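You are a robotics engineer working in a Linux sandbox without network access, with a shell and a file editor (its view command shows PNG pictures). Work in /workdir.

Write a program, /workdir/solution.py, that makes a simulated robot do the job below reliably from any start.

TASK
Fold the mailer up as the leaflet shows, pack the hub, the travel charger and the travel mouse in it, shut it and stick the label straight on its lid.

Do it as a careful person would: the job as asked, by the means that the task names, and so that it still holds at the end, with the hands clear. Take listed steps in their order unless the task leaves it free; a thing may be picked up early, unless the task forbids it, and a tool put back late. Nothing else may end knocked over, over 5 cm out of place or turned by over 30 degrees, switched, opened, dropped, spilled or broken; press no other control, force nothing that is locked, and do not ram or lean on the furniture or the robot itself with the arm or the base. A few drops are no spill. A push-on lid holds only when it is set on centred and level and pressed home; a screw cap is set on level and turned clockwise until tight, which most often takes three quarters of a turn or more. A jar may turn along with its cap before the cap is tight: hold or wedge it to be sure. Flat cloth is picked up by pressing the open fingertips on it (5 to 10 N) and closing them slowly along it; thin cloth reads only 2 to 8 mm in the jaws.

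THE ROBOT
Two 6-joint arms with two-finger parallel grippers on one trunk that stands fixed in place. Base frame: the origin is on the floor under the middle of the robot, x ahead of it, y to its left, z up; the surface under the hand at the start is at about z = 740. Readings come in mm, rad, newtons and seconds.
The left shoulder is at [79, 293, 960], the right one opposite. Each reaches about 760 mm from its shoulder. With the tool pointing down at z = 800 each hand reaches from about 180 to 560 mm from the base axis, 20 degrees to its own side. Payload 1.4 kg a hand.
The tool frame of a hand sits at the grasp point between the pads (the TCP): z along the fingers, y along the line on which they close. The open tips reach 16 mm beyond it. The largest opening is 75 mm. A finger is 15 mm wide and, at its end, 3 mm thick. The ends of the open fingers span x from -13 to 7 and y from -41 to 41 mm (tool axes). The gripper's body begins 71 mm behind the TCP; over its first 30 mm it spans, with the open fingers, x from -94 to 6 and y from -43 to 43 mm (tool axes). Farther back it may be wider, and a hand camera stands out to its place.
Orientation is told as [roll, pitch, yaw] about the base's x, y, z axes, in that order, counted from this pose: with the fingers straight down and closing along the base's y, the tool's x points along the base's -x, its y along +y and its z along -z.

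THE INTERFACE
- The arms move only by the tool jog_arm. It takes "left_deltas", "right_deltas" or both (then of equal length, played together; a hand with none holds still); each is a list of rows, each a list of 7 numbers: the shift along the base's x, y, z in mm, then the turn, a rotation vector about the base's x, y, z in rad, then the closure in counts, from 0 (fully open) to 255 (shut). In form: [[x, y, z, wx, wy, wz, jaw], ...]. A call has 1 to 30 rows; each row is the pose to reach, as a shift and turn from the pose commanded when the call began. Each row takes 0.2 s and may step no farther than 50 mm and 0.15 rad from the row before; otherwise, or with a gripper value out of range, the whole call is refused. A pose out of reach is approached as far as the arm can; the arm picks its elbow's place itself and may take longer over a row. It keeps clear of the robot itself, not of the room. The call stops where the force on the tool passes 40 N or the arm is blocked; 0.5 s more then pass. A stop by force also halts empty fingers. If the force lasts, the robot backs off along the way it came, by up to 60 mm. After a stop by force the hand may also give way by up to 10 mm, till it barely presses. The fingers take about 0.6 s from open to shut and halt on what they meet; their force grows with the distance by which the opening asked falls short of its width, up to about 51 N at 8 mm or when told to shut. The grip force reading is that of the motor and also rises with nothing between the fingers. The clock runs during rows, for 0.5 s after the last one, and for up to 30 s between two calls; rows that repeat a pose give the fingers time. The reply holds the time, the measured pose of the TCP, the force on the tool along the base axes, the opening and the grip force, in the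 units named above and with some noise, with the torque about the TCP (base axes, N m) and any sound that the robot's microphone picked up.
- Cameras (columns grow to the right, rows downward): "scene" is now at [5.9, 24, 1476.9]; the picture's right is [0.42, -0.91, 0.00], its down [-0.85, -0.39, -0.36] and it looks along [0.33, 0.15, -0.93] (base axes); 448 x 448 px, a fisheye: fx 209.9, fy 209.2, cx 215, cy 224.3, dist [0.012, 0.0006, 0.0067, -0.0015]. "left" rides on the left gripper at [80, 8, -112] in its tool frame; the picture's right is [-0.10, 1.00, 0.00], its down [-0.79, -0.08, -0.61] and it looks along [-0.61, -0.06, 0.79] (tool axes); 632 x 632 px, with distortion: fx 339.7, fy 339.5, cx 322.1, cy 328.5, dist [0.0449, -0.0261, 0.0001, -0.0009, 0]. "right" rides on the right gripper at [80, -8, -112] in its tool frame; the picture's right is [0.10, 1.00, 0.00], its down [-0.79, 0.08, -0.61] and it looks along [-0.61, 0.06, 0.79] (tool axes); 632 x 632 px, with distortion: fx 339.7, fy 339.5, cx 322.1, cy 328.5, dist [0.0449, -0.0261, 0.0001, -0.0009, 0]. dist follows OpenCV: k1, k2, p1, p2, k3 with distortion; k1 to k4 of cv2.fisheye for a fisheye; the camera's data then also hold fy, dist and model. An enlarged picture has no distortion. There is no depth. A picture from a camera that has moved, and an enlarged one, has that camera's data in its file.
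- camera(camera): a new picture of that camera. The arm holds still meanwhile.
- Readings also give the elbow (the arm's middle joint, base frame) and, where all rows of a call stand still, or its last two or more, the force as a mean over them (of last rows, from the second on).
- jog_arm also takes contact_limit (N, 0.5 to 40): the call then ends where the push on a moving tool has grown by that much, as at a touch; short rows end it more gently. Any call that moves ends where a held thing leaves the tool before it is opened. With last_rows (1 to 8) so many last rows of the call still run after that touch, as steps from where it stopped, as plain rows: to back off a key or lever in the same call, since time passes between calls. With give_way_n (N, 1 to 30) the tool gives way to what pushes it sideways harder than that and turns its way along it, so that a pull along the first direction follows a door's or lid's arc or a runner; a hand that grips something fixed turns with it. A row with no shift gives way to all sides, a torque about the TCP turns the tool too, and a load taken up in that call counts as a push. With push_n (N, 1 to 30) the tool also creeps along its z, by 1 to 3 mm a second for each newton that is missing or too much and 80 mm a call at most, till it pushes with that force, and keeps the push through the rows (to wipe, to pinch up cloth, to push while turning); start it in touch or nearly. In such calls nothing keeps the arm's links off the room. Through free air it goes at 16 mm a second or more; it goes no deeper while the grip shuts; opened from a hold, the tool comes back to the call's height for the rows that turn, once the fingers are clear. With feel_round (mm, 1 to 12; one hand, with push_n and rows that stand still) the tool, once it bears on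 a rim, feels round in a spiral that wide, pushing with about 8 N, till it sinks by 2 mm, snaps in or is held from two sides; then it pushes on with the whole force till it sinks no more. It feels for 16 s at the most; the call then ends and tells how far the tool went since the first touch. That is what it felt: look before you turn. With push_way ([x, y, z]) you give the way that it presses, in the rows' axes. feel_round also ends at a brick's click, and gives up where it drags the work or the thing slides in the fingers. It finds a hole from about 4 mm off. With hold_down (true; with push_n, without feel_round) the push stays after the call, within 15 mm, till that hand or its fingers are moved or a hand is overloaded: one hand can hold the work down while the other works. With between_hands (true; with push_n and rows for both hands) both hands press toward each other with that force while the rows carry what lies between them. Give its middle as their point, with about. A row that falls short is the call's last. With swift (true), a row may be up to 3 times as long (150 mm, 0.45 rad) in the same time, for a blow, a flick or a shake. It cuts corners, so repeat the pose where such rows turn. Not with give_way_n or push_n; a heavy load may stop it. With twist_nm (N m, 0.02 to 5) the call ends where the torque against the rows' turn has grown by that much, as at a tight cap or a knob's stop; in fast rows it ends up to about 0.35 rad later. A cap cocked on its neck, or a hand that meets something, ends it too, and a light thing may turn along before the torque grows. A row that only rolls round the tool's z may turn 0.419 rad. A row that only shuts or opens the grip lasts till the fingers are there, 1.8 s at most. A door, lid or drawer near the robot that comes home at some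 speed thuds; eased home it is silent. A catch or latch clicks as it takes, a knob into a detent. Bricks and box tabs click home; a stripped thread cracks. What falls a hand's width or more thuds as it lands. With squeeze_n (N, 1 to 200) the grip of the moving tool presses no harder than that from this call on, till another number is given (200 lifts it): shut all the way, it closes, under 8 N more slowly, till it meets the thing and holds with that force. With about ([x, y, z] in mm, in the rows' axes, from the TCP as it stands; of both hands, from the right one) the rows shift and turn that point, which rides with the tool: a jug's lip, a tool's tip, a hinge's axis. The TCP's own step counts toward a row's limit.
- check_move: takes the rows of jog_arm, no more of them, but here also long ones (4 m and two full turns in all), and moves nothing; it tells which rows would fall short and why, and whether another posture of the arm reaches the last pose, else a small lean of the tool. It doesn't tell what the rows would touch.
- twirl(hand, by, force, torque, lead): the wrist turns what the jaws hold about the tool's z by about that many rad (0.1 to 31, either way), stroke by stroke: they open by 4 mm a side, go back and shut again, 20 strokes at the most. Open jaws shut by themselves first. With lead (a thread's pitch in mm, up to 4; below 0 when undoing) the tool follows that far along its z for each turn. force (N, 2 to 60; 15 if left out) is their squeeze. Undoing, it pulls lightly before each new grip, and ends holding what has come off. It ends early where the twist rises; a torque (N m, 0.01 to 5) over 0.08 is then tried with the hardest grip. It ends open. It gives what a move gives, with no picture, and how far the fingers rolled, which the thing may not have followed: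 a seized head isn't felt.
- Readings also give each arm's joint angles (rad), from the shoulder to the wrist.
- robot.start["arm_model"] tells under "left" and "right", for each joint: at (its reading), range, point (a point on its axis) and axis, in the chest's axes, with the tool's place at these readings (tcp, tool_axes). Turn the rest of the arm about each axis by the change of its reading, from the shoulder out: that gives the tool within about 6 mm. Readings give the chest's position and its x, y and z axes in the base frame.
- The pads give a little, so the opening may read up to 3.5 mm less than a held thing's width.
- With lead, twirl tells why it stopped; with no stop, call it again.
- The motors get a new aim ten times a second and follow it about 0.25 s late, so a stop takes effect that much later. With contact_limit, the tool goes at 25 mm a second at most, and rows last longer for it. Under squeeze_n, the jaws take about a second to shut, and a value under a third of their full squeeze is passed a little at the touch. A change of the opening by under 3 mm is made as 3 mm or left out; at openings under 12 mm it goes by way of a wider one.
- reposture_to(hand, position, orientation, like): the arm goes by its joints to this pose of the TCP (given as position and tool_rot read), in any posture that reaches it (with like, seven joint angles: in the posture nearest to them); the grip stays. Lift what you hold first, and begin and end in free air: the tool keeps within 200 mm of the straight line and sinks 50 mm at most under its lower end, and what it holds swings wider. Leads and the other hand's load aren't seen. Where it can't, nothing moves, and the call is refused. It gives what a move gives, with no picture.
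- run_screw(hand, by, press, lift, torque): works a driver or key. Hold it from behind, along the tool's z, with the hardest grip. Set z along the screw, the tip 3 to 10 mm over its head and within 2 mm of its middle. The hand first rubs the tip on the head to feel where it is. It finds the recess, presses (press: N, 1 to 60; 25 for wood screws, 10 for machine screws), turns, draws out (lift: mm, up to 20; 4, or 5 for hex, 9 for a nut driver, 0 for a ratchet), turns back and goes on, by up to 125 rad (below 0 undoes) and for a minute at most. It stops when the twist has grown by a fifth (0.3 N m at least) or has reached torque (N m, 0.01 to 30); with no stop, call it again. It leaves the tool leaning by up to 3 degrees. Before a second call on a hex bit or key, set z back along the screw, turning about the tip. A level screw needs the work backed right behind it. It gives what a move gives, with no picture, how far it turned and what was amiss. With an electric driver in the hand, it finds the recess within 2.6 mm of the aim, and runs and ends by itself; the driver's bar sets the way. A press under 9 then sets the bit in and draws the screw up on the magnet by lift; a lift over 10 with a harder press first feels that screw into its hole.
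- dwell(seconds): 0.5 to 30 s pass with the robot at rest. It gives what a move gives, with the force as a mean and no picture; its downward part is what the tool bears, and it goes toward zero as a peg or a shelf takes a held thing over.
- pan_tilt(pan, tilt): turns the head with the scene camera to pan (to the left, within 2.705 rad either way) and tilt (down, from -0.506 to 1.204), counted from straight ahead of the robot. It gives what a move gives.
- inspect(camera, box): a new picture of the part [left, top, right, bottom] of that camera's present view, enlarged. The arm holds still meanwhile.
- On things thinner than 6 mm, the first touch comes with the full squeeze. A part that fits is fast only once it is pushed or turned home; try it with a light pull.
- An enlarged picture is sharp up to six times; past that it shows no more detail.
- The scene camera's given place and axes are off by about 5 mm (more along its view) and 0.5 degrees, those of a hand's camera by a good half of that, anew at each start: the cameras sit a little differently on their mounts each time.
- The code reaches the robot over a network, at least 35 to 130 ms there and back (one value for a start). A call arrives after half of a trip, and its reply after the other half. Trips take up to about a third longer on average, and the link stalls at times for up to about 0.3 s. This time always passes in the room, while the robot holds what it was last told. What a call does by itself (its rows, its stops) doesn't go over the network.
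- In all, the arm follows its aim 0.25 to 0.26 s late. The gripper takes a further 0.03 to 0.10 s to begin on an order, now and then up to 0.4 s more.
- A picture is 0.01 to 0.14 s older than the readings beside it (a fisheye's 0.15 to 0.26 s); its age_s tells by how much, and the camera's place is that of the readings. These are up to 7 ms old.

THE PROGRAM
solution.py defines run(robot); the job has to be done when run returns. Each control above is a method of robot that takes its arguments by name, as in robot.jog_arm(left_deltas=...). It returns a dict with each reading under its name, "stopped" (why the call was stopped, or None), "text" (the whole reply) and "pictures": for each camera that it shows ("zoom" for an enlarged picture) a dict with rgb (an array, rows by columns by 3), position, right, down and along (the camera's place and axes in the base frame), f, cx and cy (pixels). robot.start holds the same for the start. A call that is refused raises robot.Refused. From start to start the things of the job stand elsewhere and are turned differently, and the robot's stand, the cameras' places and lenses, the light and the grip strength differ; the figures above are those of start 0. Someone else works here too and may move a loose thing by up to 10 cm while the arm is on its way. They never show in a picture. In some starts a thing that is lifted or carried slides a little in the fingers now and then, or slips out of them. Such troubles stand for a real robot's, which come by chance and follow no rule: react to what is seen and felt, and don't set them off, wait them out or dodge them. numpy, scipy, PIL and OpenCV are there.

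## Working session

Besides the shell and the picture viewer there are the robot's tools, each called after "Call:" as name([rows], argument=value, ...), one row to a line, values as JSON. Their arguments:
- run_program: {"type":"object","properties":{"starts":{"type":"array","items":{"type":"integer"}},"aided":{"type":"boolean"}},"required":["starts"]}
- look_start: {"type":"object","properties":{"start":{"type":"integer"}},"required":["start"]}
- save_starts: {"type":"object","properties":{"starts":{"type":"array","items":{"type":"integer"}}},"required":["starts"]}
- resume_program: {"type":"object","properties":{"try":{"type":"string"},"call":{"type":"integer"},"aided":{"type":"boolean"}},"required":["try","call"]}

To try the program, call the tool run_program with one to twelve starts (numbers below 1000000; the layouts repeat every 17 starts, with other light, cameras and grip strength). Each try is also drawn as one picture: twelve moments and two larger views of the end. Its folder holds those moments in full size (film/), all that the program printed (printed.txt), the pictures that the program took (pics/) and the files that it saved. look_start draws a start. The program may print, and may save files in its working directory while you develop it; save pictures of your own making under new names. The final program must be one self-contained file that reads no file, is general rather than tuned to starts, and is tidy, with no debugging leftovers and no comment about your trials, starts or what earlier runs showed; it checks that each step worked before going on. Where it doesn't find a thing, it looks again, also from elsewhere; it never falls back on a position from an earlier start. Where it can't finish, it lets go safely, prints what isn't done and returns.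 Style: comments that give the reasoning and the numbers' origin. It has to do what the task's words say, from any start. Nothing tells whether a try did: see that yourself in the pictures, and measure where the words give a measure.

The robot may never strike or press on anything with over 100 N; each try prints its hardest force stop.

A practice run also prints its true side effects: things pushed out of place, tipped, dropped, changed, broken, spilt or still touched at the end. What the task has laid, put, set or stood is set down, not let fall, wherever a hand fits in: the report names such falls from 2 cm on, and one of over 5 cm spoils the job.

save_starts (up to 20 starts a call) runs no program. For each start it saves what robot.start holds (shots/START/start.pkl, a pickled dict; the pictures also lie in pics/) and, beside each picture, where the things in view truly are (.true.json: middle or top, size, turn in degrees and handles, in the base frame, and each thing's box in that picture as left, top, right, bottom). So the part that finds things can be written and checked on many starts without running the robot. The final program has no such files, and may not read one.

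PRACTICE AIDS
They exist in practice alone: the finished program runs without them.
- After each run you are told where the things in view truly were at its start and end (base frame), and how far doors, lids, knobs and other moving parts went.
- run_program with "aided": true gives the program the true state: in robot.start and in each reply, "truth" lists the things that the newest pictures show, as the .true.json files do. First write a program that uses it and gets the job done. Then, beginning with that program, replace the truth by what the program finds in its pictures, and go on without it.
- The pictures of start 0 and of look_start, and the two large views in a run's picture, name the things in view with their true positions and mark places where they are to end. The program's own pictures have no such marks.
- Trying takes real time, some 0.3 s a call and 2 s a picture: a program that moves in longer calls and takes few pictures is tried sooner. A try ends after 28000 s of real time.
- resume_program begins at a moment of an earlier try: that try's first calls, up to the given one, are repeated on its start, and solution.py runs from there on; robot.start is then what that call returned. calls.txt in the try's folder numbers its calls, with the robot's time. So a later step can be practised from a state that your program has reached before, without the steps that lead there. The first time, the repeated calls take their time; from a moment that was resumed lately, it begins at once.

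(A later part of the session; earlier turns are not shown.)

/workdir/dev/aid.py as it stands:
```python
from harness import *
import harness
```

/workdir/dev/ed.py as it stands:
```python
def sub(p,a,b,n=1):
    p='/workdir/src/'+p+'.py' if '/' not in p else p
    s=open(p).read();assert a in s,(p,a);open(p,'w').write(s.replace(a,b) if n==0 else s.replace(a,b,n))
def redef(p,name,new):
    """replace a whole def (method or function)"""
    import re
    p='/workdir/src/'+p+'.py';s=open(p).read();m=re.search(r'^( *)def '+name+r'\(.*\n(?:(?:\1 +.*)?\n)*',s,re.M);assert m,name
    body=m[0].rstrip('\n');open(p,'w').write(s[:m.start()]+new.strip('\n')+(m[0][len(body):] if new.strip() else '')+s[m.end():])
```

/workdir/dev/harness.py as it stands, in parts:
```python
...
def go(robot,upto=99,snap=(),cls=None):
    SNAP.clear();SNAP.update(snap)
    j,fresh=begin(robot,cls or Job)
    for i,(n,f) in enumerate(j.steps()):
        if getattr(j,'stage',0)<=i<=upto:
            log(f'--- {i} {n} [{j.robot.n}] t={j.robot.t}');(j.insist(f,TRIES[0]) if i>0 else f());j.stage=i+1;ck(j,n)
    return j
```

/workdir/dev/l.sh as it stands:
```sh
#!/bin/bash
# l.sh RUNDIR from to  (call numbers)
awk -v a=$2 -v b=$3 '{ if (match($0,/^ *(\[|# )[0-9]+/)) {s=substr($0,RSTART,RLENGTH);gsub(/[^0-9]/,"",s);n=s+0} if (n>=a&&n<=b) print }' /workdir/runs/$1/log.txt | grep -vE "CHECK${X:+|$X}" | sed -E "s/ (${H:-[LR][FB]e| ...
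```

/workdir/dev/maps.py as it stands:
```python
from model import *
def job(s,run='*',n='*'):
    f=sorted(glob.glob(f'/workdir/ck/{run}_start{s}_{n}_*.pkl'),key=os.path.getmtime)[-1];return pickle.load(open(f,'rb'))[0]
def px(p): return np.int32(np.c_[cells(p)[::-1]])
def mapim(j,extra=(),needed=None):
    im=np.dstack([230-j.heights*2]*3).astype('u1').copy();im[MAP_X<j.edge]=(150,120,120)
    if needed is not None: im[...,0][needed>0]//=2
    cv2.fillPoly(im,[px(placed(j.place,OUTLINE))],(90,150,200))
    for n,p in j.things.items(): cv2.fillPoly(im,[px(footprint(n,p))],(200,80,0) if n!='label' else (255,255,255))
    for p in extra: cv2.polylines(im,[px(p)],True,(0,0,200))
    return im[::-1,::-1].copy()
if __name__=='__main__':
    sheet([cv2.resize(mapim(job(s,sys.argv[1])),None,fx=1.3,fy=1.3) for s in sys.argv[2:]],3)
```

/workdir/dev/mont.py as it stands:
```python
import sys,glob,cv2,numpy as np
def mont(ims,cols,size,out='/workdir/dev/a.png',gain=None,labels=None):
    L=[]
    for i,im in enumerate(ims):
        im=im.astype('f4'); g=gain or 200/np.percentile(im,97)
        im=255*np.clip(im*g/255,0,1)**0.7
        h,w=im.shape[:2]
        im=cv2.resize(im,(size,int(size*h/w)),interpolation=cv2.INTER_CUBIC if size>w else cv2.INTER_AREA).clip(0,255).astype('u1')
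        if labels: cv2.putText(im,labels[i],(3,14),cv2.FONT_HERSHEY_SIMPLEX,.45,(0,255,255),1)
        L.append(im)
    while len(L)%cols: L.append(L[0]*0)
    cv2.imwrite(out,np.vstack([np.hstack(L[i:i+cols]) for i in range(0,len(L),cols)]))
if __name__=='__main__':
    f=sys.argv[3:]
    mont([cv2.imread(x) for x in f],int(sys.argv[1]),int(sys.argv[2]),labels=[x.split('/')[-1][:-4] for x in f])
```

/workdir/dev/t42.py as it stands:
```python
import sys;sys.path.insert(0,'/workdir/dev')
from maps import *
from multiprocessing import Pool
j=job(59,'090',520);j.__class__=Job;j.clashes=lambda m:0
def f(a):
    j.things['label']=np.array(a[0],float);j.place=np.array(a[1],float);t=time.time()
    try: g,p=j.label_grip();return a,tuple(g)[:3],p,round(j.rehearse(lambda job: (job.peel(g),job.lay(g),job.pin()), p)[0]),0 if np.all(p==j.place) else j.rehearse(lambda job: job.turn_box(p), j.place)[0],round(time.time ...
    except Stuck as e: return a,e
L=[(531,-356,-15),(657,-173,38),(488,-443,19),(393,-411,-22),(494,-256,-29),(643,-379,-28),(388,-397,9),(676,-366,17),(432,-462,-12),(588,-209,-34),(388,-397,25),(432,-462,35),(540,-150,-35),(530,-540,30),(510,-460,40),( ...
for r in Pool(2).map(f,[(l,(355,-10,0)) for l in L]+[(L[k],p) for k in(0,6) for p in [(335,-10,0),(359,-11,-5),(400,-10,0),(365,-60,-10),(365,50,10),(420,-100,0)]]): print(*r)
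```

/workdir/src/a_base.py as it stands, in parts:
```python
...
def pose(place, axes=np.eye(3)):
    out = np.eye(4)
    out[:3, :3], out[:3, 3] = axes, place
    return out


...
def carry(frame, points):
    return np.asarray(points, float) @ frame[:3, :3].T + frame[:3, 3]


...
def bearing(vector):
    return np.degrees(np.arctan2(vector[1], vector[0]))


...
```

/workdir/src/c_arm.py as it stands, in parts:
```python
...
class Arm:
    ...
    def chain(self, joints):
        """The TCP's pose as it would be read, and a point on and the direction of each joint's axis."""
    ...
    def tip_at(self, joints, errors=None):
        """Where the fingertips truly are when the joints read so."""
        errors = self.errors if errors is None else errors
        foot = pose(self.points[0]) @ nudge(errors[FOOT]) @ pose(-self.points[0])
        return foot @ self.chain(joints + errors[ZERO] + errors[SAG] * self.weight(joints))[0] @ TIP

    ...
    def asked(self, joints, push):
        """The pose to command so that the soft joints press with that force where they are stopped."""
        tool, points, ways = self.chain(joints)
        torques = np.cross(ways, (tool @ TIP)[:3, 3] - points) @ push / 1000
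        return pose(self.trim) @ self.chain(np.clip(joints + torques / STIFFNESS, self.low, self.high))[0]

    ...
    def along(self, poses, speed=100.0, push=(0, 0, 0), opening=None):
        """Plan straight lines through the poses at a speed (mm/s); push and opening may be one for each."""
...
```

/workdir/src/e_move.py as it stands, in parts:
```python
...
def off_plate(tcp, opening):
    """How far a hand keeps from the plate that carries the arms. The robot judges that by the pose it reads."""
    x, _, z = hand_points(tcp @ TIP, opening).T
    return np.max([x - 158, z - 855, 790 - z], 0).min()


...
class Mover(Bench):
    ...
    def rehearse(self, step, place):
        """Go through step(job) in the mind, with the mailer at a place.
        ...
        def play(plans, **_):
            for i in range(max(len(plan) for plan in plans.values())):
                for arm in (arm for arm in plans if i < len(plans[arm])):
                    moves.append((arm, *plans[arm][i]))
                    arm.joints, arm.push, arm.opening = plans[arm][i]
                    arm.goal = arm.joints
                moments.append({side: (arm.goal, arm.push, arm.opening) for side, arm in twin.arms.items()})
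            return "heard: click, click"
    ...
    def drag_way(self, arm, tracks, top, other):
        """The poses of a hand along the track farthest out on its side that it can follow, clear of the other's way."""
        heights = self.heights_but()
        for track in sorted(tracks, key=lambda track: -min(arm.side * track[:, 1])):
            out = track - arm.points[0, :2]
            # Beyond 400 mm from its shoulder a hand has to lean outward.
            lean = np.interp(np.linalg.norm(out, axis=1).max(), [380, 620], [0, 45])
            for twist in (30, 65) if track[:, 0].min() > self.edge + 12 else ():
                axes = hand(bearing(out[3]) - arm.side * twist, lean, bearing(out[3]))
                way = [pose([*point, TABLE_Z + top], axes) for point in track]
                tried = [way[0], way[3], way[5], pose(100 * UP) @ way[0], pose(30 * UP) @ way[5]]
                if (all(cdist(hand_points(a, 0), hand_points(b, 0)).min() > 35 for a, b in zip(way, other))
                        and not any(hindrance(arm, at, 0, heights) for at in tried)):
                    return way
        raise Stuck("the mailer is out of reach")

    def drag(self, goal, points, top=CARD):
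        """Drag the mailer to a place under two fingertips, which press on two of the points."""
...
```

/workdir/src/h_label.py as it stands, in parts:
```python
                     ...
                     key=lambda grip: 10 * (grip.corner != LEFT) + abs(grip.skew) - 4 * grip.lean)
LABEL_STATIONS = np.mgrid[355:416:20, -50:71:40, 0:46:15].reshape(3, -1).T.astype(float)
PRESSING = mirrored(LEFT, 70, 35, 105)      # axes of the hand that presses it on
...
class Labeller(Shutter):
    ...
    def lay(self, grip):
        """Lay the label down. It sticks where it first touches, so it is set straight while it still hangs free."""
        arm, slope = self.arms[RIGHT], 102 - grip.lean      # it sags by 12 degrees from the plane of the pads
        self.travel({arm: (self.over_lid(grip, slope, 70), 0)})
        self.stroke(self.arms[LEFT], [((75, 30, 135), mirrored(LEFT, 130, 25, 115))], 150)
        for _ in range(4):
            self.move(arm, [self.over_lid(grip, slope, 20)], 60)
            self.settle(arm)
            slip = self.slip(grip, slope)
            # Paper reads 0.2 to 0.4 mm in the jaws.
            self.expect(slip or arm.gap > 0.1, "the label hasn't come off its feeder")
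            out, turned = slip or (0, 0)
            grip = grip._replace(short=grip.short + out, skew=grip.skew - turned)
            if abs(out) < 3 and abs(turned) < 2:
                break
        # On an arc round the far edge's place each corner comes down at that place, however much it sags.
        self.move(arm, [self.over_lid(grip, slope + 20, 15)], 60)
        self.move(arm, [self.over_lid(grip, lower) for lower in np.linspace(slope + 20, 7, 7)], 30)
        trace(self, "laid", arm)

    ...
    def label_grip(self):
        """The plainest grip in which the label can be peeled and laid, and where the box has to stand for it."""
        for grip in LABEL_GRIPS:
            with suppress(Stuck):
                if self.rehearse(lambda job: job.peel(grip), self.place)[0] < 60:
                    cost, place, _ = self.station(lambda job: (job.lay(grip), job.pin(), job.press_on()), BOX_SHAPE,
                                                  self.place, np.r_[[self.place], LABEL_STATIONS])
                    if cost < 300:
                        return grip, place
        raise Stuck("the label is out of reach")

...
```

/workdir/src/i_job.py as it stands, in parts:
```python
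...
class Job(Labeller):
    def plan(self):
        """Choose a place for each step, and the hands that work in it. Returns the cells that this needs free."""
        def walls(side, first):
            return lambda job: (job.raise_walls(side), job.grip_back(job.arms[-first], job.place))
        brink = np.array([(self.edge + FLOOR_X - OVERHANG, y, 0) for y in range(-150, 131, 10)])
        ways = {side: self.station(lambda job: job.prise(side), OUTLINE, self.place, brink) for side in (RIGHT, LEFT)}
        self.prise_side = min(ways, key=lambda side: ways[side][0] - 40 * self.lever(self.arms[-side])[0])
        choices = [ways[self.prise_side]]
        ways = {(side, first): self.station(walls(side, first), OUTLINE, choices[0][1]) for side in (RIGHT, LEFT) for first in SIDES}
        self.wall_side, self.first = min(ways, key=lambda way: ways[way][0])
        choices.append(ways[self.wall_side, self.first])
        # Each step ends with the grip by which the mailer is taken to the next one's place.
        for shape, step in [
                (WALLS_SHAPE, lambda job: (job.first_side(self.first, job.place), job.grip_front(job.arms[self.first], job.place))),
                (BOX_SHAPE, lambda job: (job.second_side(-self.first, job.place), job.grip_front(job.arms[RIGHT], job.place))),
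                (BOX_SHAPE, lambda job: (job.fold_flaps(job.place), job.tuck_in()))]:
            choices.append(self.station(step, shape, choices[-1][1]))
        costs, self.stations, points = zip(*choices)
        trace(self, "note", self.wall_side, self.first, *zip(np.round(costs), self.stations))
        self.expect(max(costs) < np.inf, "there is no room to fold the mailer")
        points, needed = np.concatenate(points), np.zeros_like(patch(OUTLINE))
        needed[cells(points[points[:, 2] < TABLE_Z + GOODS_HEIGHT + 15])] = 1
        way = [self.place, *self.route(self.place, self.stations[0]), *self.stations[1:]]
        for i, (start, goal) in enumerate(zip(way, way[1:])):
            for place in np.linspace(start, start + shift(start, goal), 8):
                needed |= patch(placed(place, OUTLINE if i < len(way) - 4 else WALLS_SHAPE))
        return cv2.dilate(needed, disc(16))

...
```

View /workdir/dev/a.png

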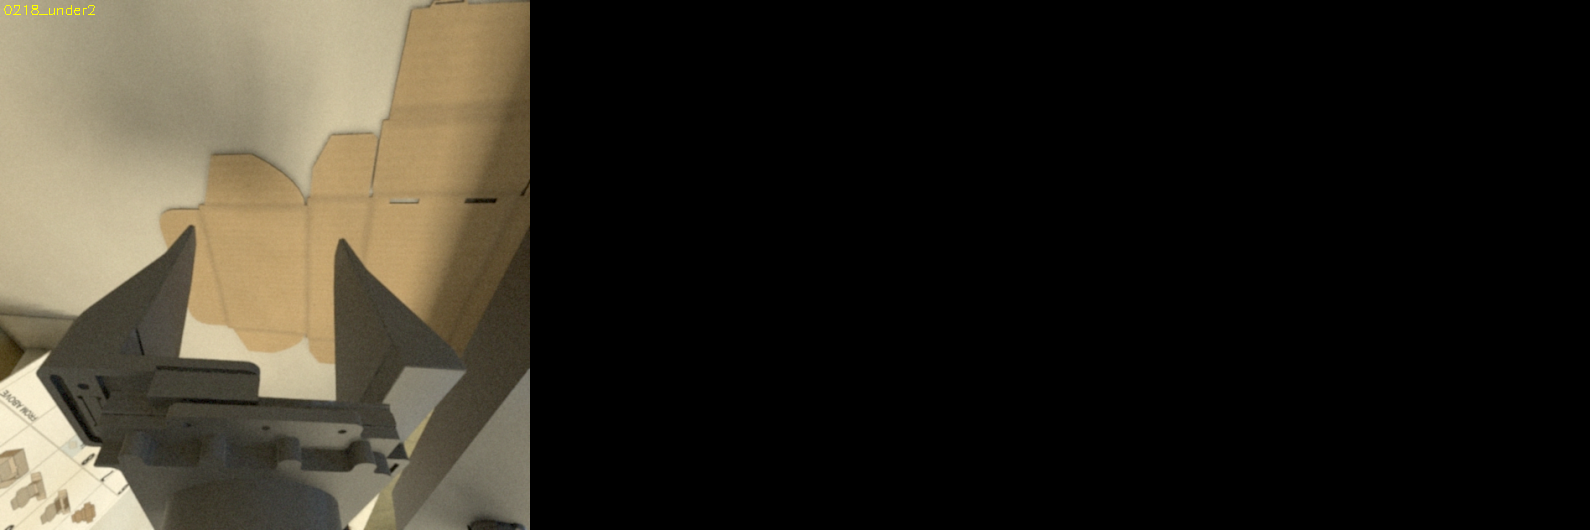

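```bash
cd /workdir && ls runs/090_*/snaps/*tipped_*.png; grep -h "tipped\|note" runs/090_*/log.txt | cut -c1-150; python3 dev/mont.py 4 400 $(ls runs/090_*/snaps/*tipped_*.png | head -8)
```

```text
runs/090_start55/snaps/0162_tipped_r.png
runs/090_start56/snaps/0308_tipped_r.png
runs/090_start59/snaps/0179_tipped_l.png
runs/090_start60/snaps/0189_tipped_l.png
runs/090_start61/snaps/0165_tipped_l.png
runs/090_start64/snaps/0203_tipped_r.png
runs/090_start65/snaps/0187_tipped_l.png
runs/090_start66/snaps/0215_tipped_l.png
runs/090_start67/snaps/0149_tipped_l.png
[73] note 1 -1 (147.00,[290.5 -10.    0. ]) (60.00,[355.   0.   0.]) (185.00,[385. 110.   0.]) (50.00,[355. -10.   0.]) (0.00,[355. -10.   0.])
[162] tipped: box 288,-1,753 h-1 TILT 18 B~17 F~-18 | r off [-2.8  0.8 -0.4] F [-1 -1  2] g0.0
[468] note (1,0,55)
[525] note (1,0,55)
[568] note (1,0,55)
[109] note -1 -1 (235.00,[231.5 -10.    0. ]) (465.00,[345.  50.   0.]) (325.00,[345. -90.  -5.]) (50.00,[355. -10.   0.]) (0.00,[355. -10.   0.])
[308] tipped: box 232,-7,753 h-5 TILT 20 B~19 F~-19 | r off [-0.  -0.2 -0.9] F [0 0 3] g0.0
[92] note -1 -1 (220.00,[241.5 -10.    0. ]) (65.00,[355. -10.  -5.]) (124.00,[375.  50.   5.]) (65.00,[355. -10.  -5.]) (15.00,[355. -10.  -5.])
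[179] tipped: box 238,-14,752 h2 TILT 15 B~15 F~-16 | l off [-1.2  0.   1. ] F [0 0 3] g0.0
[114] note -1 -1 (219.00,[242.5 -10.    0. ]) (90.00,[365.  20.   5.]) (42.00,[365.  20.   5.]) (95.00,[365. -50.  -5.]) (53.00,[355. -10.   0.])
[189] tipped: box 237,-7,754 h0 TILT 18 B~18 F~-19 | l off [-0.8 -1.2  0.2] F [0 0 3] g0.0
[506] note (1,0,55)
[75] note -1 1 (97.00,[323.5 -10.    0. ]) (50.00,[355. -10.   0.]) (65.00,[345. -10.   0.]) (15.00,[345. -10.   0.]) (15.00,[345. -10.   0.])
[165] tipped: box 323,-23,747 h2 TILT 14 B~14 F~-14 | l off [-0.6  2.1 -1.2] F [0 0 1] g0.0
[466] note (1,0,55)
[100] note -1 1 (511.00,[185.5 -10.    0. ]) (60.00,[355. -20.   0.]) (73.00,[365. -20.  -5.]) (23.00,[365. -20.  -5.]) (74.00,[345.   0.   0.])
[87] note 1 1 (159.00,[282.5 -10.    0. ]) (69.00,[355.   0.   0.]) (10.00,[355.   0.   0.]) (10.00,[355.   0.   0.]) (10.00,[355.   0.   0.])
[203] tipped: box 292,-10,751 h1 TILT 12 B~12 F=-1 | r off [-3.  -1.4  1.9] F [ 0 -1  2] g0.0
[509] note (1,0,55)
[77] note -1 1 (229.00,[236.5 -30.    0. ]) (70.00,[355. -30.   0.]) (143.00,[ 365. -100.   -5.]) (70.00,[355. -30.   0.]) (20.00,[355. -30.   0.])
[187] tipped: box 236,-28,752 h1 TILT 16 B~15 F~-16 | l off [-0.3 -0.2  1.3] F [-1  1  3] g0.0
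[516] note (1,0,55)
[87] note -1 1 (237.00,[230.5 -10.    0. ]) (60.00,[355. -20.   0.]) (79.00,[355. -10.  -5.]) (15.00,[355. -10.  -5.]) (83.00,[355. -10.  10.])
[215] tipped: box 238,-11,754 h0 TILT 18 B~18 F~-19 | l off [-0.8 -0.7  0.4] F [-1  0  1] g0.0
[542] note (1,0,55)
[87] note 1 1 (69.00,[342.5 -10.    0. ]) (50.00,[355. -10.   0.]) (83.00,[365. -30.  -5.]) (70.00,[355.   0.   0.]) (10.00,[355.   0.   0.])
[149] tipped: box 335,-15,751 h-1 TILT 15 B~15 F~-16 | l off [-0.9  1.2  2.2] F [0 0 3] g0.0
[476] note (1,0,55)
```

View /workdir/dev/a.png

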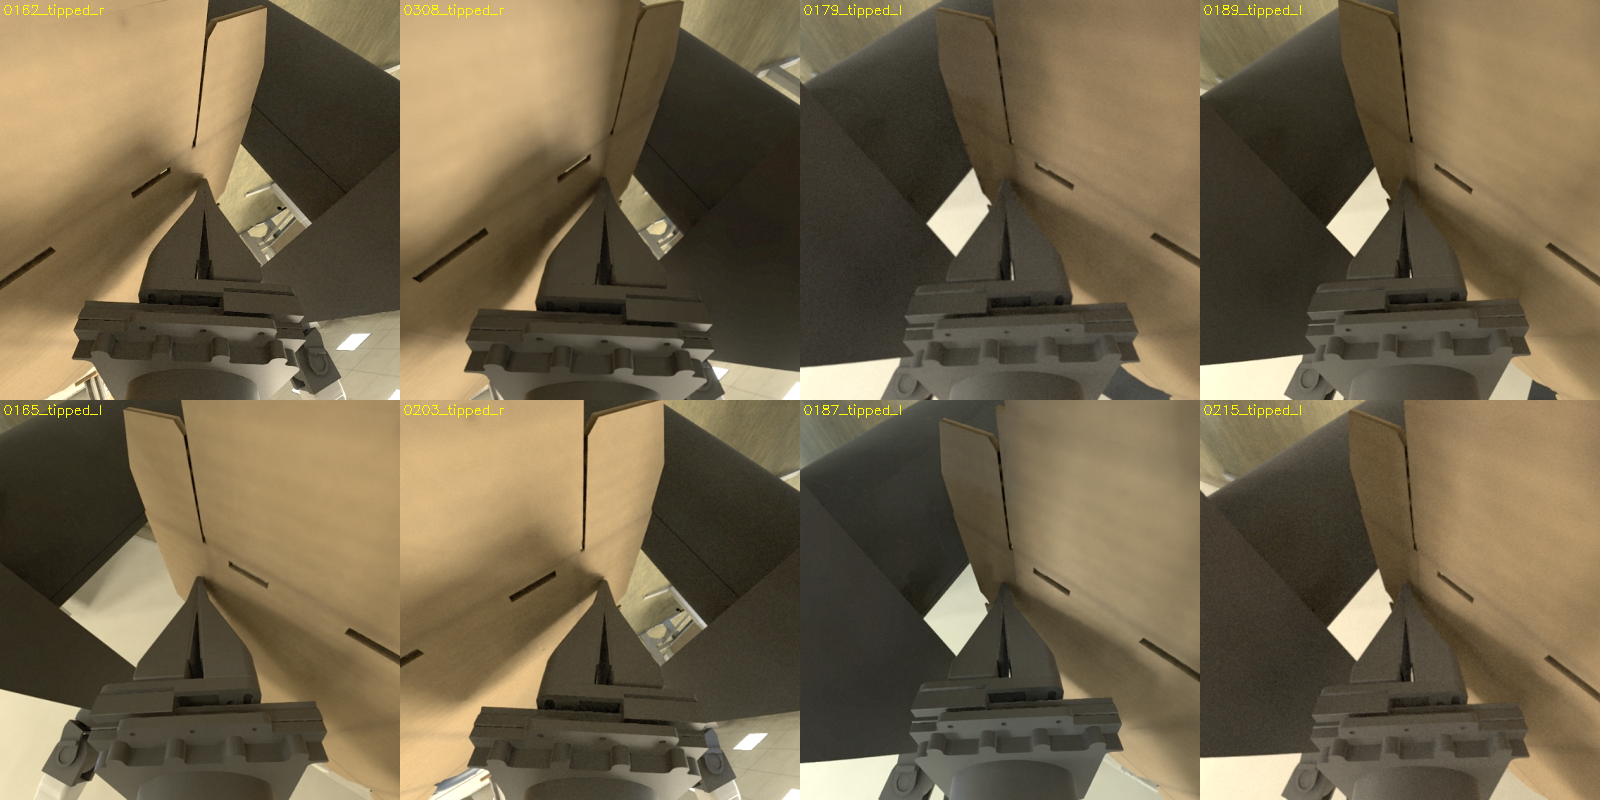

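```bash
cd /workdir && cat > dev/t43.py <<'E'
import sys;sys.path.insert(0,'/workdir/dev')
from maps import *
j=job(63,'090',179);j.__class__=Job;j.clashes=lambda m:0
c,p,m=j.rehearse(lambda job:job.drag(np.array([199.,-10,0]),DRAG_POINTS),[307.6,-69.8,-8])
a=j.arms[LEFT]
for mo in m:
    q,push,o=mo[LEFT]
    if push[2]<-7: print(a.tip_at(q)[:3,3],(a.asked(q,push)@TIP)[:3,3],'yaw',round(bearing(-a.tip_at(q)[:3,0])),np.round(q,2).tolist(),round(off_plate(a.chain(q)[0],0)),round(off_plate(a.asked(q,push),0)),'cam',carry(a.asked(q,push)@TIP,[87,8,-139]))
E
python3 dev/t43.py; sed -n 194,212p runs/094_start63/calls.txt | tr '\n' ';'
```

```text
[375.3 103.2 742.8] [382.8  95.  740.4] yaw -64 [0.63, 0.81, 1.59, 0.76, 1.59, -0.57] 170 171 cam [360.4 177.  880.9]
[364.8 108.5 742.7] [369.  102.3 740.5] yaw -64 [0.64, 0.78, 1.66, 0.72, 1.59, -0.57] 160 158 cam [348.1 183.3 881.7]
[354.2 113.8 742.6] [355.3 109.7 740.6] yaw -64 [0.64, 0.74, 1.73, 0.69, 1.59, -0.56] 149 146 cam [335.8 189.7 882.7]
[343.7 119.1 742.6] [341.5 117.  740.9] yaw -64 [0.65, 0.71, 1.79, 0.66, 1.59, -0.56] 139 133 cam [323.5 196.  883.7]
[333.1 124.3 742.6] [331.1 122.4 741.2] yaw -64 [0.65, 0.67, 1.85, 0.63, 1.59, -0.55] 128 123 cam [313.  201.5 883.9]
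[322.6 129.5 742.6] [320.7 127.9 741.5] yaw -64 [0.66, 0.64, 1.91, 0.6, 1.59, -0.55] 118 112 cam [302.6 206.9 884.2]
[312.  134.8 742.6] [310.3 133.3 741.7] yaw -64 [0.67, 0.61, 1.97, 0.58, 1.59, -0.54] 107 102 cam [292.1 212.4 884.5]
[301.4 140.  742.6] [299.9 138.7 742. ] yaw -64 [0.67, 0.58, 2.03, 0.55, 1.59, -0.53] 97 92 cam [281.7 217.8 884.7]
[290.9 145.2 742.6] [289.5 144.1 742.3] yaw -64 [0.68, 0.55, 2.09, 0.52, 1.59, -0.53] 86 81 cam [271.2 223.2 885. ]
[280.3 150.4 742.6] [279.2 149.5 742.5] yaw -64 [0.69, 0.52, 2.14, 0.5, 1.59, -0.52] 76 71 cam [260.8 228.6 885.2]
[269.7 155.5 742.6] [268.8 154.8 742.8] yaw -64 [0.69, 0.48, 2.2, 0.48, 1.59, -0.51] 65 60 cam [250.3 233.9 885.4]
[259.1 160.6 742.6] [258.4 160.1 743. ] yaw -64 [0.7, 0.45, 2.25, 0.46, 1.59, -0.5] 55 50 cam [239.9 239.3 885.7]
[248.5 165.8 742.6] [248.1 165.4 743.3] yaw -64 [0.71, 0.42, 2.3, 0.43, 1.59, -0.49] 44 39 cam [229.4 244.6 885.9]
[237.9 170.8 742.6] [237.7 170.7 743.5] yaw -64 [0.72, 0.39, 2.35, 0.41, 1.59, -0.48] 34 29 cam [219.  249.9 886.1]
[227.3 175.9 742.6] [227.4 175.9 743.7] yaw -64 [0.74, 0.36, 2.4, 0.39, 1.59, -0.47] 23 18 cam [208.6 255.2 886.3]
[216.7 181.  742.6] [217.1 181.2 744. ] yaw -64 [0.75, 0.33, 2.45, 0.38, 1.59, -0.46] 17 17 cam [198.1 260.4 886.5]
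194 241.7 s jog_arm;195 243.1 s jog_arm;196 244.8 s jog_arm;197 248.4 s jog_arm;198 249.8 s jog_arm;199 250.7 s reposture_to;200 251.6 s jog_arm;201 252.4 s reposture_to;202 253.4 s jog_arm;203 254.2 s reposture_to;204 255.3 s jog_arm;205 256.5 s jog_arm;206 257.3 s reposture_to;207 258.1 s jog_arm;208 258.8 s reposture_to;209 259.6 s jog_arm;210 260.3 s reposture_to;211 261.7 s jog_arm;212 262.7 s jog_arm;
```

```bash
cd /workdir && cat > dev/p1.py <<'E'
import sys;sys.path.insert(0,'/workdir/dev')
from ed import *
sub('e_move','''        for _ in range(4):
            lags = {arm: (way[-1][:3, 3] + slips[arm] - arm.tip[:3, 3]) * [1, 1, 0] for arm, way in ways.items()}
            if max(map(np.linalg.norm, lags.values())) < 2:
                break
            with suppress(Stuck):
                self.play({arm: arm.along([pose(lag) @ arm.aim], 40, arm.push) for arm, lag in lags.items()})
''','''        with suppress(Stuck):
            for _ in range(4):
                lags = {arm: (way[-1][:3, 3] + slips[arm] - arm.tip[:3, 3]) * [1, 1, 0] for arm, way in ways.items()}
                if max(map(np.linalg.norm, lags.values())) < 2 or "out of reach" in self.play(
                        {arm: arm.along([pose(lag) @ arm.aim], 40, arm.push) for arm, lag in lags.items()}):
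                    break
''')
sub('e_move','''STATIONS = np.mgrid''','''NEAREST = 203.0                     # at about 197 the flat blank's front edge meets the robot's column
STATIONS = np.mgrid''')
sub('i_job','(self.edge + FLOOR_X - OVERHANG, y, 0)','(max(self.edge + FLOOR_X - OVERHANG, NEAREST), y, 0)')
sub('e_move','for twist in (30, 65) if','for twist in ((30, 65) if top == CARD else (-35,)) if')
E
python3 dev/p1.py; OMP_NUM_THREADS=1 python3 dev/t42.py; cat > solution.py <<'E'
import sys;sys.path.insert(0,'/workdir/dev')
from aid import *
TRIES[0]=1
class J(Job):
    def open_blank(self):
        self.stations[0][0]=203;Job.open_blank(self);self.__class__=Job
@safe
def run(robot): go(robot,upto=3,snap={'tipped','under','prised'},cls=J)
E
```

```text
((531, -356, -15), (355, -10, 0)) (1, 0, 55) [355. -10.   0.] 0 0 1
((657, -173, 38), (355, -10, 0)) (1, 0, 55) [355. -10.   0.] 0 0 1
((488, -443, 19), (355, -10, 0)) (-1, 0, 55) [355. -10.  15.] 0 0 1
((393, -411, -22), (355, -10, 0)) (1, 0, 55) [355. -10.   0.] 0 0 1
((494, -256, -29), (355, -10, 0)) (1, 0, 55) [355. -10.   0.] 0 0 1
((643, -379, -28), (355, -10, 0)) (1, 0, 55) [355. -10.   0.] 0 0 1
((388, -397, 9), (355, -10, 0)) (-1, 0, 55) [355. -10.  15.] 0 0 1
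((676, -366, 17), (355, -10, 0)) (1, 0, 55) [355. -10.   0.] 0 0 1
((432, -462, -12), (355, -10, 0)) (1, 0, 55) [355. -10.   0.] 0 0 1
((588, -209, -34), (355, -10, 0)) (1, 0, 55) [355. -10.   0.] 0 0 1
((388, -397, 25), (355, -10, 0)) (-1, 0, 55) [355. -10.  15.] 0 0 1
((432, -462, 35), (355, -10, 0)) (-1, 0, 55) [355. -10.  15.] 0 0 1
((540, -150, -35), (355, -10, 0)) (1, 0, 55) [355. -10.   0.] 0 0 1
((530, -540, 30), (355, -10, 0)) (-1, 0, 55) [355. -10.  15.] 0 0 1
((510, -460, 40), (355, -10, 0)) (-1, 0, 55) [355. -10.  15.] 0 0 1
((390, -410, 40), (355, -10, 0)) (-1, 0, 55) [355. -10.  15.] 0 0 1
((640, -420, 40), (355, -10, 0)) (-1, -15, 55) [355. -10.  30.] 0 0 2
((531, -356, -15), (335, -10, 0)) (1, 0, 55) [335. -10.   0.] 0 0 1
((531, -356, -15), (359, -11, -5)) (1, 0, 55) [359. -11.  -5.] 0 0 1
((531, -356, -15), (400, -10, 0)) (1, 0, 55) [355. -10.   0.] 0 0 1
((531, -356, -15), (365, -60, -10)) (1, 0, 55) [355. -10.   0.] 0 0 1
((531, -356, -15), (365, 50, 10)) (1, 0, 55) [355. -10.   0.] 0 0 1
((531, -356, -15), (420, -100, 0)) (1, 0, 55) [355. -10.   0.] 0 0 1
((388, -397, 9), (335, -10, 0)) (-1, 0, 55) [355. -10.  15.] 0 0 1
((388, -397, 9), (359, -11, -5)) (-1, 0, 55) [355. -10.  15.] 0 0 1
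((388, -397, 9), (400, -10, 0)) (-1, 0, 55) [355. -10.  15.] 0 0 1
((388, -397, 9), (365, -60, -10)) (-1, 0, 55) [355. -10.  15.] 0 0 1
((388, -397, 9), (365, 50, 10)) (-1, 0, 55) [355. -10.  15.] 0 0 1
((388, -397, 9), (420, -100, 0)) (-1, 0, 55) [355. -10.  15.] 0 0 1
```

Call:
resume_program(try="090_start63", call=179, aided=true)

```text
start 63: the program ran to its end; ended at 287 s after 49 calls; force stops 0; side effects: none; picture: runs/095_start63/film.png
truly, at the start (base frame, mm): mailer middle [415.0, -124.0, 741.0], turned -105.0 degrees; hub middle [381.0, 288.0, 748.0], turned -59.0 degrees; mailer inside top [419.0, -125.0, 743.0], turned -105.0 degrees; travel charger middle [250.0, -357.0, 751.0], turned 58.0 degrees; travel mouse middle [288.0, 62.0, 752.0], turned 178.0 degrees; label middle [432.0, -462.0, 815.0], turned -102.0 degrees; mailer right outer wall middle [382.0, -252.0, 741.0], turned to -0.0 degrees (shut 90.0, open 0.0); mailer right wall top middle [373.0, -283.0, 741.0], turned to 0.0 degrees (shut 90.0, open 0.0); mailer right inner wall middle [365.0, -313.0, 741.0], turned to 0.0 degrees (shut 90.0, open 0.0); mailer right front ear middle [303.0, -224.0, 741.0], turned to -0.0 degrees (shut 90.0, open 0.0); mailer left front ear middle [366.0, 18.0, 741.0], turned to -0.0 degrees (shut 90.0, open 0.0); mailer right back ear middle [464.0, -267.0, 741.0], turned to 0.0 degrees (shut 90.0, open 0.0); mailer front wall middle [333.0, -103.0, 741.0], turned to 0.0 degrees (shut 90.0, open 0.0); mailer back wall middle [498.0, -146.0, 741.0], turned to -0.0 degrees (shut 90.0, open 0.0); mailer left outer wall middle [449.0, 3.0, 741.0], turned to -0.0 degrees (shut 90.0, open 0.0); mailer left wall top middle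 [457.0, 34.0, 741.0], turned to 0.0 degrees (shut 90.0, open 0.0)
truly, at the end (base frame, mm): mailer middle [203.0, -13.0, 751.0], turned -90.0 degrees; hub middle [385.0, 348.0, 748.0], turned 9.0 degrees; mailer inside top [207.0, -13.0, 752.0], turned -90.0 degrees; travel charger middle [257.0, -372.0, 751.0], turned 30.0 degrees; travel mouse middle [548.0, 204.0, 752.0], turned -140.0 degrees; label middle [432.0, -462.0, 815.0], turned -102.0 degrees; mailer back wall middle [287.0, -14.0, 745.0], turned to 15.6 degrees (shut 90.0, open 0.0); mailer right lid wing middle [370.0, -127.0, 754.0], turned to 0.0 degrees (shut 90.0, open 0.0); mailer left outer wall middle [203.0, 119.0, 751.0], turned to 0.0 degrees (shut 90.0, open 0.0); mailer left back ear middle [286.0, 111.0, 744.0], turned to 0.0 degrees (shut 90.0, open 0.0); mailer front wall middle [119.0, -13.0, 765.0], turned to -1.5 degrees (shut 90.0, open 0.0); mailer left wall top middle [203.0, 150.0, 751.0], turned to -0.0 degrees (shut 90.0, open 0.0); mailer left front ear middle [121.0, 112.0, 765.0], turned to 0.0 degrees (shut 90.0, open 0.0); mailer tuck flap middle [449.0, -14.0, 762.0], turned to 0.1 degrees (shut 90.0, open 0.0); mailer lid middle [370.0, -14.0, 753.0], turned to 0.5 degrees (shut 90.0, open 0.0); mailer left inner wall middle [203.0, 182.0, 751.0], turned to 0.0 degrees (shut 90.0, open 0.0)
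truly, parts that move: mailer right outer wall turns from 90 (shut) to 0 (open) degrees: -0 at the start, -0 to -0 on the way, 0 at the end; mailer right wall top turns from 90 (shut) to 0 (open) degrees: 0 at the start, -0.2 to 0 on the way, -0.1 at the end; mailer right inner wall turns from 90 (shut) to 0 (open) degrees: 0 at the start, 0 to 0.2 on the way, 0.1 at the end; mailer right front ear turns from 90 (shut) to 0 (open) degrees: -0 at the start, -0 to -0 on the way, 0 at the end; mailer left front ear turns from 90 (shut) to 0 (open) degrees: -0 at the start, -0 to -0 on the way, 0 at the end; mailer right back ear turns from 90 (shut) to 0 (open) degrees: 0 at the start, 0 to 0 on the way, 0 at the end; mailer front wall turns from 90 (shut) to 0 (open) degrees: 0 at the start, -3.3 to 0 on the way, -1.5 at the end; mailer back wall turns from 90 (shut) to 0 (open) degrees: -0 at the start, -1.2 to 38 on the way, 15.6 at the end
```

```bash
cd /workdir && W=200 dev/l.sh 095_start63 0 2000 | uniq | tail -22; python3 dev/mont.py 4 400 runs/095_start63/snaps/*{tipped,under,prised,exc}.png
```

```text
RESUMED /workdir/ck/090_start63_179_t215.0.pkl 215.0
--- 2 opening the blank [179] t=215.0
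[192] dragged [307.8 -68.3 -8. ] [203. -10. 0.]
 # 199 left hand out of reach, approached as far as the arm can: row 4 (row 4: the arm would meet the robot's body; short by 4.0 mm and 0.0 rad)
[204] dragged [200. -11.8 -0.4] [203. -10. 0.]
[211] tipped: box 200,-14,756 h0 TILT 16 B~16 F=-3 | l off [ 1.1 1.3 -2.8] F [ 2 -3 10] g0.0
[214] under: box 199,-14,756 h0 TILT 16 B=-1 F=-3 | r off [-2.2 1.2 0.4] F [-2 0 1] g74.5
[222] prised: box 202,-13,741 h0 B=38 F=-2 lid=11 | r off [ 2. -2.2 -5.5] F [ 3 -1 -2] g74.5
[223] survey [216.5 -10.8 -5.2] err[18.2 0.9 -5.9] 0.84 back:4 | box 202,-13,741 h0 B=38 F=-2 lid=11
EXC Stuck("the back crease didn't bend") [('sol', 8), ('har', 146), ('e_m', 113), ('sol', 6), ('i_j', 45), ('f_f', 92), ('e_m', 188)]
[228] exc: box 203,-13,753 h0 TILT 12 B=16 F=-2
[228] exc: box 203,-13,753 h0 TILT 12 B=16 F=-2 | l off [-1.1 -0.5 -2.1] F [-1 2 0] g0.0 | r off [-1.7 2.1 -1.6] F [ 0 0 -1] g74.5
[array([ 1. , 39.7, 30.3]), array([ 235.3, -102.3, 43.4])]
```

View /workdir/dev/a.png

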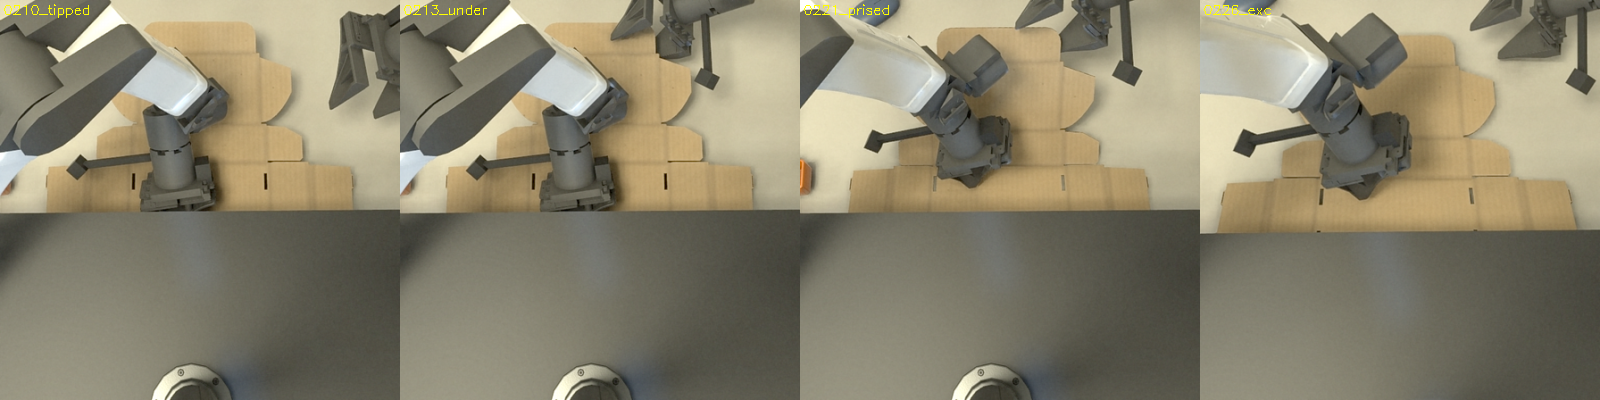

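```bash
cd /workdir && sed -n 160,186p src/d_sight.py; sed -n 94,232p src/f_fold.py
```

```text
    return np.where(hidden, 0, brown).astype(np.float32)


def silhouette(picture, place, folds):
    frames = panel_frames(on_table(*place), folds)
    shape = np.zeros(picture.rgb.shape[:2], np.uint8)
    for name, (_, _, _, corners) in PANELS.items():
        slab = np.c_[np.r_[corners, corners], np.repeat([0, CARD], len(corners))]
        hull = cv2.convexHull(np.int32(16 * picture.pixels(carry(frames[name], slab))))
        cv2.fillConvexPoly(shape, hull, 1, shift=4)
    return shape


def fit_mailer(picture, brown, place, folds, loose):
    """The place, and the angles of the loose panels, with which the mailer's silhouette covers the brown.

    Also returns the share of it that does."""
    def state(x):
        return place + x[:3] * [1, 1, 0.4], {**folds, **{name: folds.get(name, 0) + by for name, by in zip(loose, x[3:])}}

    def score(x):
        # A panel whose angle doesn't show keeps the one expected.
        return brown[silhouette(picture, *state(x)) > 0].sum() - 2 * abs(x[3:]).sum()
    ways = np.eye(3 + len(loose))
    x = climb(score, np.r_[ways, -np.diff(ways[3:], axis=0)])       # next panels may turn against each other
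    covered = brown[silhouette(picture, *state(x)) > 0]
    return *state(x), np.sum(covered > 0) / max(np.sum(covered != 0), 0.3 * len(covered), 1)
    def crease_front(self, arm):
        """With the back wall held down the floor stands off the table, and a finger gets under the front wall."""
        out, axes = PANELS["front"][2], mirrored(arm.side, 90)

        def at(reach, back, front, depth=0.0):
            return folded("front", [-FLOOR_X - reach, arm.side * 40, depth], {"back": back, "front": front}, "back")
        down = hand(0, 22, 0)[:, 2]
        self.lead(arm, out, axes, [(at(WALL + 8, 0, 0) + 70 * UP, 10, 70), (at(WALL + 7, 0, 0) + 5 * UP, 22, 70)], 120)
        trace(self, "under", arm)
        self.lead(arm, out, axes, [(at(WALL - max(0, 6 - back / 7), back, 0) + depth * down, 22, opening) for back, depth, opening in
                                 [(6, 12, 60), (20, 15, 50), (35, 16, 40), (50, 18, 30), (66, 19, 20)]], 90)
        self.lead(arm, out, axes, [(at(38, 66, 0, CARD / 2), 24, 0)] * 3)
        trace(self, "gripped", arm)
        self.expect(self.has_card(arm), "the front wall isn't in the jaws")
        self.lead(arm, out, axes, [(at(38, back, tilt - back, CARD / 2), 90 - tilt, 0) for back, tilt in
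                                 [(50, 72), (33, 82), (16, 95), (0, 110)]], 70, np.outer([1, 2, 3, 4], -UP))
        self.folds = {**self.folds, "front": 80}
        self.lead(arm, out, axes, [(at(reach, 0, front), lean, opening) for reach, front, lean, opening in
                                 [(39, 110, -20, 10), (41, 112, -18, 24), (43, 122, -12, 24), (43, 132, -10, 24), (43, 142, -10, 24)]], 40,
                  [(3, 0, -3), (5, 0, -2.5), (5, 0, -3), (4.5, 0, -4), (4.5, 0, -8)])
        # It must rest at 85 degrees or more, or its ears keep the side walls from latching. Beyond 136 degrees
        # they bear on the flat side walls, which takes this much force, counted from where the finger truly is.
        for push in [(6, 0, -14), (8, 0, -21), (8, 0, -24)]:
            self.move(arm, [pose(-self.lag(arm) * UP) @ arm.aim], 40, self.box[:3, :3] @ push)
            trace(self, "over", arm)
        self.rest(9)
        self.lead(arm, out, axes, [(at(42, 5, 110), 5, 40), (at(35, 10, 60), 18, 75)])
        trace(self, "free", arm)

    def hold_side(self, arm):
        self.hold(arm, (10, arm.side * 195), mirrored(arm.side, 60, 38, 90), height=30)

    def raise_lid(self, arm):
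        holder, out, axes, y = self.arms[-arm.side], PANELS["front"][2], mirrored(arm.side, 90), arm.side * 40
        angles = (10, 25, 40, 55, 68)
        self.lead(arm, out, axes, [((-72, y, 90), 10, 75), ((-72, y, 50), 18, 75), ((-68.5, y, 4), 20, 75)], 110)
        self.lead(arm, out, axes, [hook(folded("floor", [-FLOOR_X, y, 0], {"back": back}, "back"), out, back, 14, 20, 75)
                                 for back in angles], 100, [across(out, back, 1.5) for back in angles])
        self.rest(4)
        trace(self, "cranked", arm)

        def wall(back, front, depth=CARD / 2):
            return folded("front", [-FLOOR_X - 35, y, depth], {"back": back, "front": front}, "back")
        self.lead(arm, out, axes, [hook(folded("floor", [-FLOOR_X, y, 0], {"back": 30}, "back"), out, 30, 10, 15, 75),
                                 (wall(30, 75, -25), -12, 60)], 100)
        self.lead(arm, out, axes, [(wall(30, 74), -14, 0)] * 3)
        trace(self, "gripped", arm)
        self.expect(self.has_card(arm), "the front wall isn't in the jaws")
        self.move(holder, [holder.tip, pose(25 * UP) @ holder.tip, self.spot([60, holder.side * 190, 90], mirrored(holder.side, 60, 25, 90))], 150)
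        self.lead(arm, out, axes, [(wall(15, 80), -5, 0), (wall(0, 85), 5, 0)], 40, [(0, 0, 0), -3 * UP])
        self.folds = {"front": 85, "back": 22}
        self.hold_side(holder)
        self.lead(arm, out, axes, [(wall(0, 85, -15), 5, 30), (wall(0, 85, -15) + 60 * UP, 5, 30)], 120)
        trace(self, "lid up", arm)

    def crease_back(self, arm):
        def steps(*angles):
            return [under_tuck(arm.side, *pair) for pair in angles]
        self.reach_under(arm)
        self.stroke(arm, steps((30, 3), (45, 8), (60, 12), (75, 15), (90, 16)), 150)
        self.stroke(arm, steps((107, 17), (124, 18), (139, 18)), 130, across(PANELS["back"][2], 140, 1.2))
        self.rest(8)
        trace(self, "back over", arm)
        self.stroke(arm, steps((120, 14), (100, 9), (80, 3), (68, 0), (68, 0, -50)), 170)

    def back_grip(self, side, angle):
        return self.spot(folded("back", [FLOOR_X + 41, side * 78, CARD / 2], {"back": angle}),
                         about([0, 1, 0], 90 - angle) @ mirrored(side, -90, 46, 90))

    def raise_walls(self, side):
        """Steps 1 and 2 of the leaflet, with the hand of one side at work and the other holding."""
        arm, holder = self.arms[side], self.arms[-side]
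        self.stand_by(holder, arm)
        if "floor" in self.folds or not self.folds:
            self.hold(holder, (95, -side * 30), mirrored(-side, 60, 45, 110), height=50)
            if "front" not in self.folds:
                self.crease_front(arm)
            self.raise_lid(arm)
        else:
            self.hold_side(holder)
        self.crease_back(arm)
        self.unhold(holder)
        self.stand_by(arm, holder)
        self.folds = {"front": 85, "back": 82, "lid": 6}
        self.survey("lid")
        self.expect(self.folds["lid"] > -15, "the back wall doesn't stand")

    def has_card(self, arm):
        return 1.2 < arm.gap < 4.5

    def take_along(self, arm, grip, goal):
        """Slide the mailer to a place by the wall that a hand grips, and press it on the table there."""
        for last in (False, False, True):
            self.move(arm, [grip], 80, -10 * UP)
            self.survey("lid")
            held, way = invert(self.box) @ grip, shift(self.place, goal)
            if last or np.all(abs(way) < [6, 6, 3]):
                return
            self.move(arm, [on_table(*(self.place + share * way)) @ held for share in np.linspace(0, 1, 5)], 80)
            self.place, grip = self.place + way, arm.aim

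    def grip_back(self, arm, goal):
        """Take the back wall from the hand's own end, bring the mailer to a place and press it on the table."""
        target = self.back_grip(arm.side, 81)
        near = pose(5 * self.box[:3, 0]) @ target
        beside = pose(arm.side * 100 * self.box[:3, 1] + 20 * UP) @ near
        self.move(arm, [pose(40 * UP) @ beside, beside, near], 170, opening=66)
        self.settle(arm)
        self.move(arm, [target] * 4, 80, opening=[36, 0, 0, 0])
        self.expect(self.has_card(arm), "the back wall isn't in the jaws")
        self.take_along(arm, self.back_grip(arm.side, 87), goal)
        trace(self, "back gripped", arm)

    def fold_ear(self, arm, wall):
        side, sign = arm.side, PANELS[wall][2][0]
        ear, axes = (wall + " ear", side), mirrored(side, -70, 33, 60)

        def step(angle, reach=40.0):
            return folded(ear, [sign * (FLOOR_X + 20), side * (EAR_Y + reach), -4], {wall: 86, ear: angle}), axes
        first = step(-35, 45)[0]
        outside = first + [0, side * 35, 0]
        self.stroke(arm, [(outside + 70 * UP, axes), (outside + 5 * UP, axes), (first, axes)], 170)
        angles = np.array([0, 30, 60, 90, 115, 142])
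        self.stroke(arm, [step(angle) for angle in angles], 70, 1.8 * np.c_[-sign * cos(angles), -side * sin(angles), 0 * angles])
        self.rest(6)
        trace(self, "ear over", arm)
        self.stroke(arm, [step(100), step(55), (step(55)[0] + [0, side * 30, 70], axes)], 150)

    def right_front(self, arm):
        """Folding an ear leaves the front wall leaning out: push it upright again."""
        side, axes = arm.side, mirrored(arm.side, 0, 25, 60)
        steps = [((-88, side * 70, 100), axes), ((-88, side * 70, 45), axes), ((-59, side * 70, 45), axes)]
        self.stroke(arm, steps[:1], 150)
        self.stroke(arm, steps[1:], 70, [(0, 0, 0), (2, 0, 0)])
        self.rest(3)
        trace(self, "righted", arm)
        self.stroke(arm, steps[1::-1], 100)

    def let_go(self, arm, opening=30, away=(0, 0, 55)):
```

```bash
cd /workdir && for r in runs/090_start* runs/086_start*; do grep -A3 "prised" $r/log.txt | grep survey | head -2| sed -E 's/.*err//; s/ [LR][a-zA-Z]+=[-0-9]+//g' | tr -s ' ' | cut -c1-90 | tr '\n' '#'; echo; done
```

```text
[ 1.9 -1. 0.6] 0.99 back:44 | box 290,-2,741 h-2 B=37 F=-1 lid=11#[ 0.4 -0.5 0.4] 0.99 floor:4 back:18 | box 290,-2,742 h-2 F~-1#
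[-1.4 2.4 -0.8] 0.99 back:32 | box 233,-8,741 h-5 B=35 F~-0 lid=11#[-2.9 1.4 -0.8] 0.99 floor:18 back:18 | box 235,-8,756 h-5 TILT 15 B~-1 F~15#
[-0.8 0.1 -0.4] 0.99 back:39 | box 240,-14,741 h3 B=37 F~-0 lid=11#[ 0.2 -0.4 -0.4] 0.99 floor:8 back:23 | box 239,-14,742 h3 B~15 F~-0#
[-0.7 -3.4 -0.3] 0.99 back:23 | box 239,-6,741 h1 B=36 F~-1 lid=11#[-0.7 -1.9 -0.1] 0.99 floor:8 back:22 | box 239,-6,742 h1 B~14 F~-1#
[ 0.4 -0.8 0.8] 0.98 back:45 | box 323,-22,741 h2 B=39 F~-0 lid=11#[-1.1 -1.3 0.4] 0.99 floor:5 back:22 | box 323,-22,742 h2 B~16 F~-0#

[-0.7 0.8 -0. ] 0.99 back:30 | box 293,-10,741 h1 B=39 F=-1 lid=11#[-3.2 0.8 -0.4] 0.99 floor:22 back:22 | box 295,-10,758 h1 TILT 16 B~-1 F~15#
[-0.7 -0.1 0.2] 0.99 back:40 | box 237,-28,741 h1 B=37 F~-0 lid=11#[-2.2 -0. -0. ] 0.99 floor:18 back:18 | box 240,-28,757 h1 TILT 15 B~-1 F~15#
[-1.9 -0.4 -0.6] 0.99 back:28 | box 240,-10,741 h0 B=37 F=-1 lid=11#[-2.9 0.1 -0. ] 0.99 floor:20 back:19 | box 243,-10,757 h0 TILT 15 B~-1 F~14#
[ 1.4 -0.5 -1.5] 0.99 back:28 | box 336,-15,741 h0 B=38 F~-0 lid=11#[-3.6 -0.5 -0.5] 0.99 floor:22 back:22 | box 338,-15,758 h0 TILT 16 B~-1 F~16#
[ 0.9 0.9 -0.3] 0.99 back:44 | box 241,-7,741 h1 B=38 F~-1 lid=11#[-0.6 -0.1 -0.3] 0.99 floor:5 back:20 | box 241,-7,742 h1 B~16 F~-1#
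[-0.3 0.1 -0.5] 0.99 back:32 | box 321,-9,741 h0 B=38 F~-0 lid=11#[-0.3 0.1 -0.5] 0.99 floor:2 back:16 | box 321,-9,742 h0 B~15 F~-0#
[ 1.7 -0. -0.4] 0.99 back:44 | box 287,-8,741 h0 B=37 F~-1 lid=11#[-0.8 -1.5 0. ] 0.99 floor:3 back:18 | box 287,-8,742 h0 B~15 F~-1#

[1. 0.2 0.5] 0.99 back:44 | box 286,-6,741 h0 B=38 F~-0 lid=11#[-3.5 1.7 0.3] 0.99 floor:24 back:24 | box 289,-6,757 h0 TILT 16 B~-1 F~16#

[ 0.6 0.5 -0.5] 0.99 back:42 | box 234,-14,741 h2 B=37 F~-0 lid=11#[0.1 0. 0.5] 0.99 floor:0 back:15 | box 236,-16,742 h1 B~15 F~-0#

[ 1. 0.5 -0.6] 0.99 back:44 | box 241,-13,741 h1 B=37 F~-1 lid=11#[-0.5 -0. -0.6] 0.99 floor:5 back:20 | box 241,-13,742 h1 B~15 F~-1#
[ 0.1 -0.4 0.3] 0.99 back:43 | box 243,-9,741 h-1 B=38 F~-1 lid=11#[-3.9 0.1 0.3] 0.99 floor:22 back:22 | box 246,-10,757 h-1 TILT 16 F~15#
```

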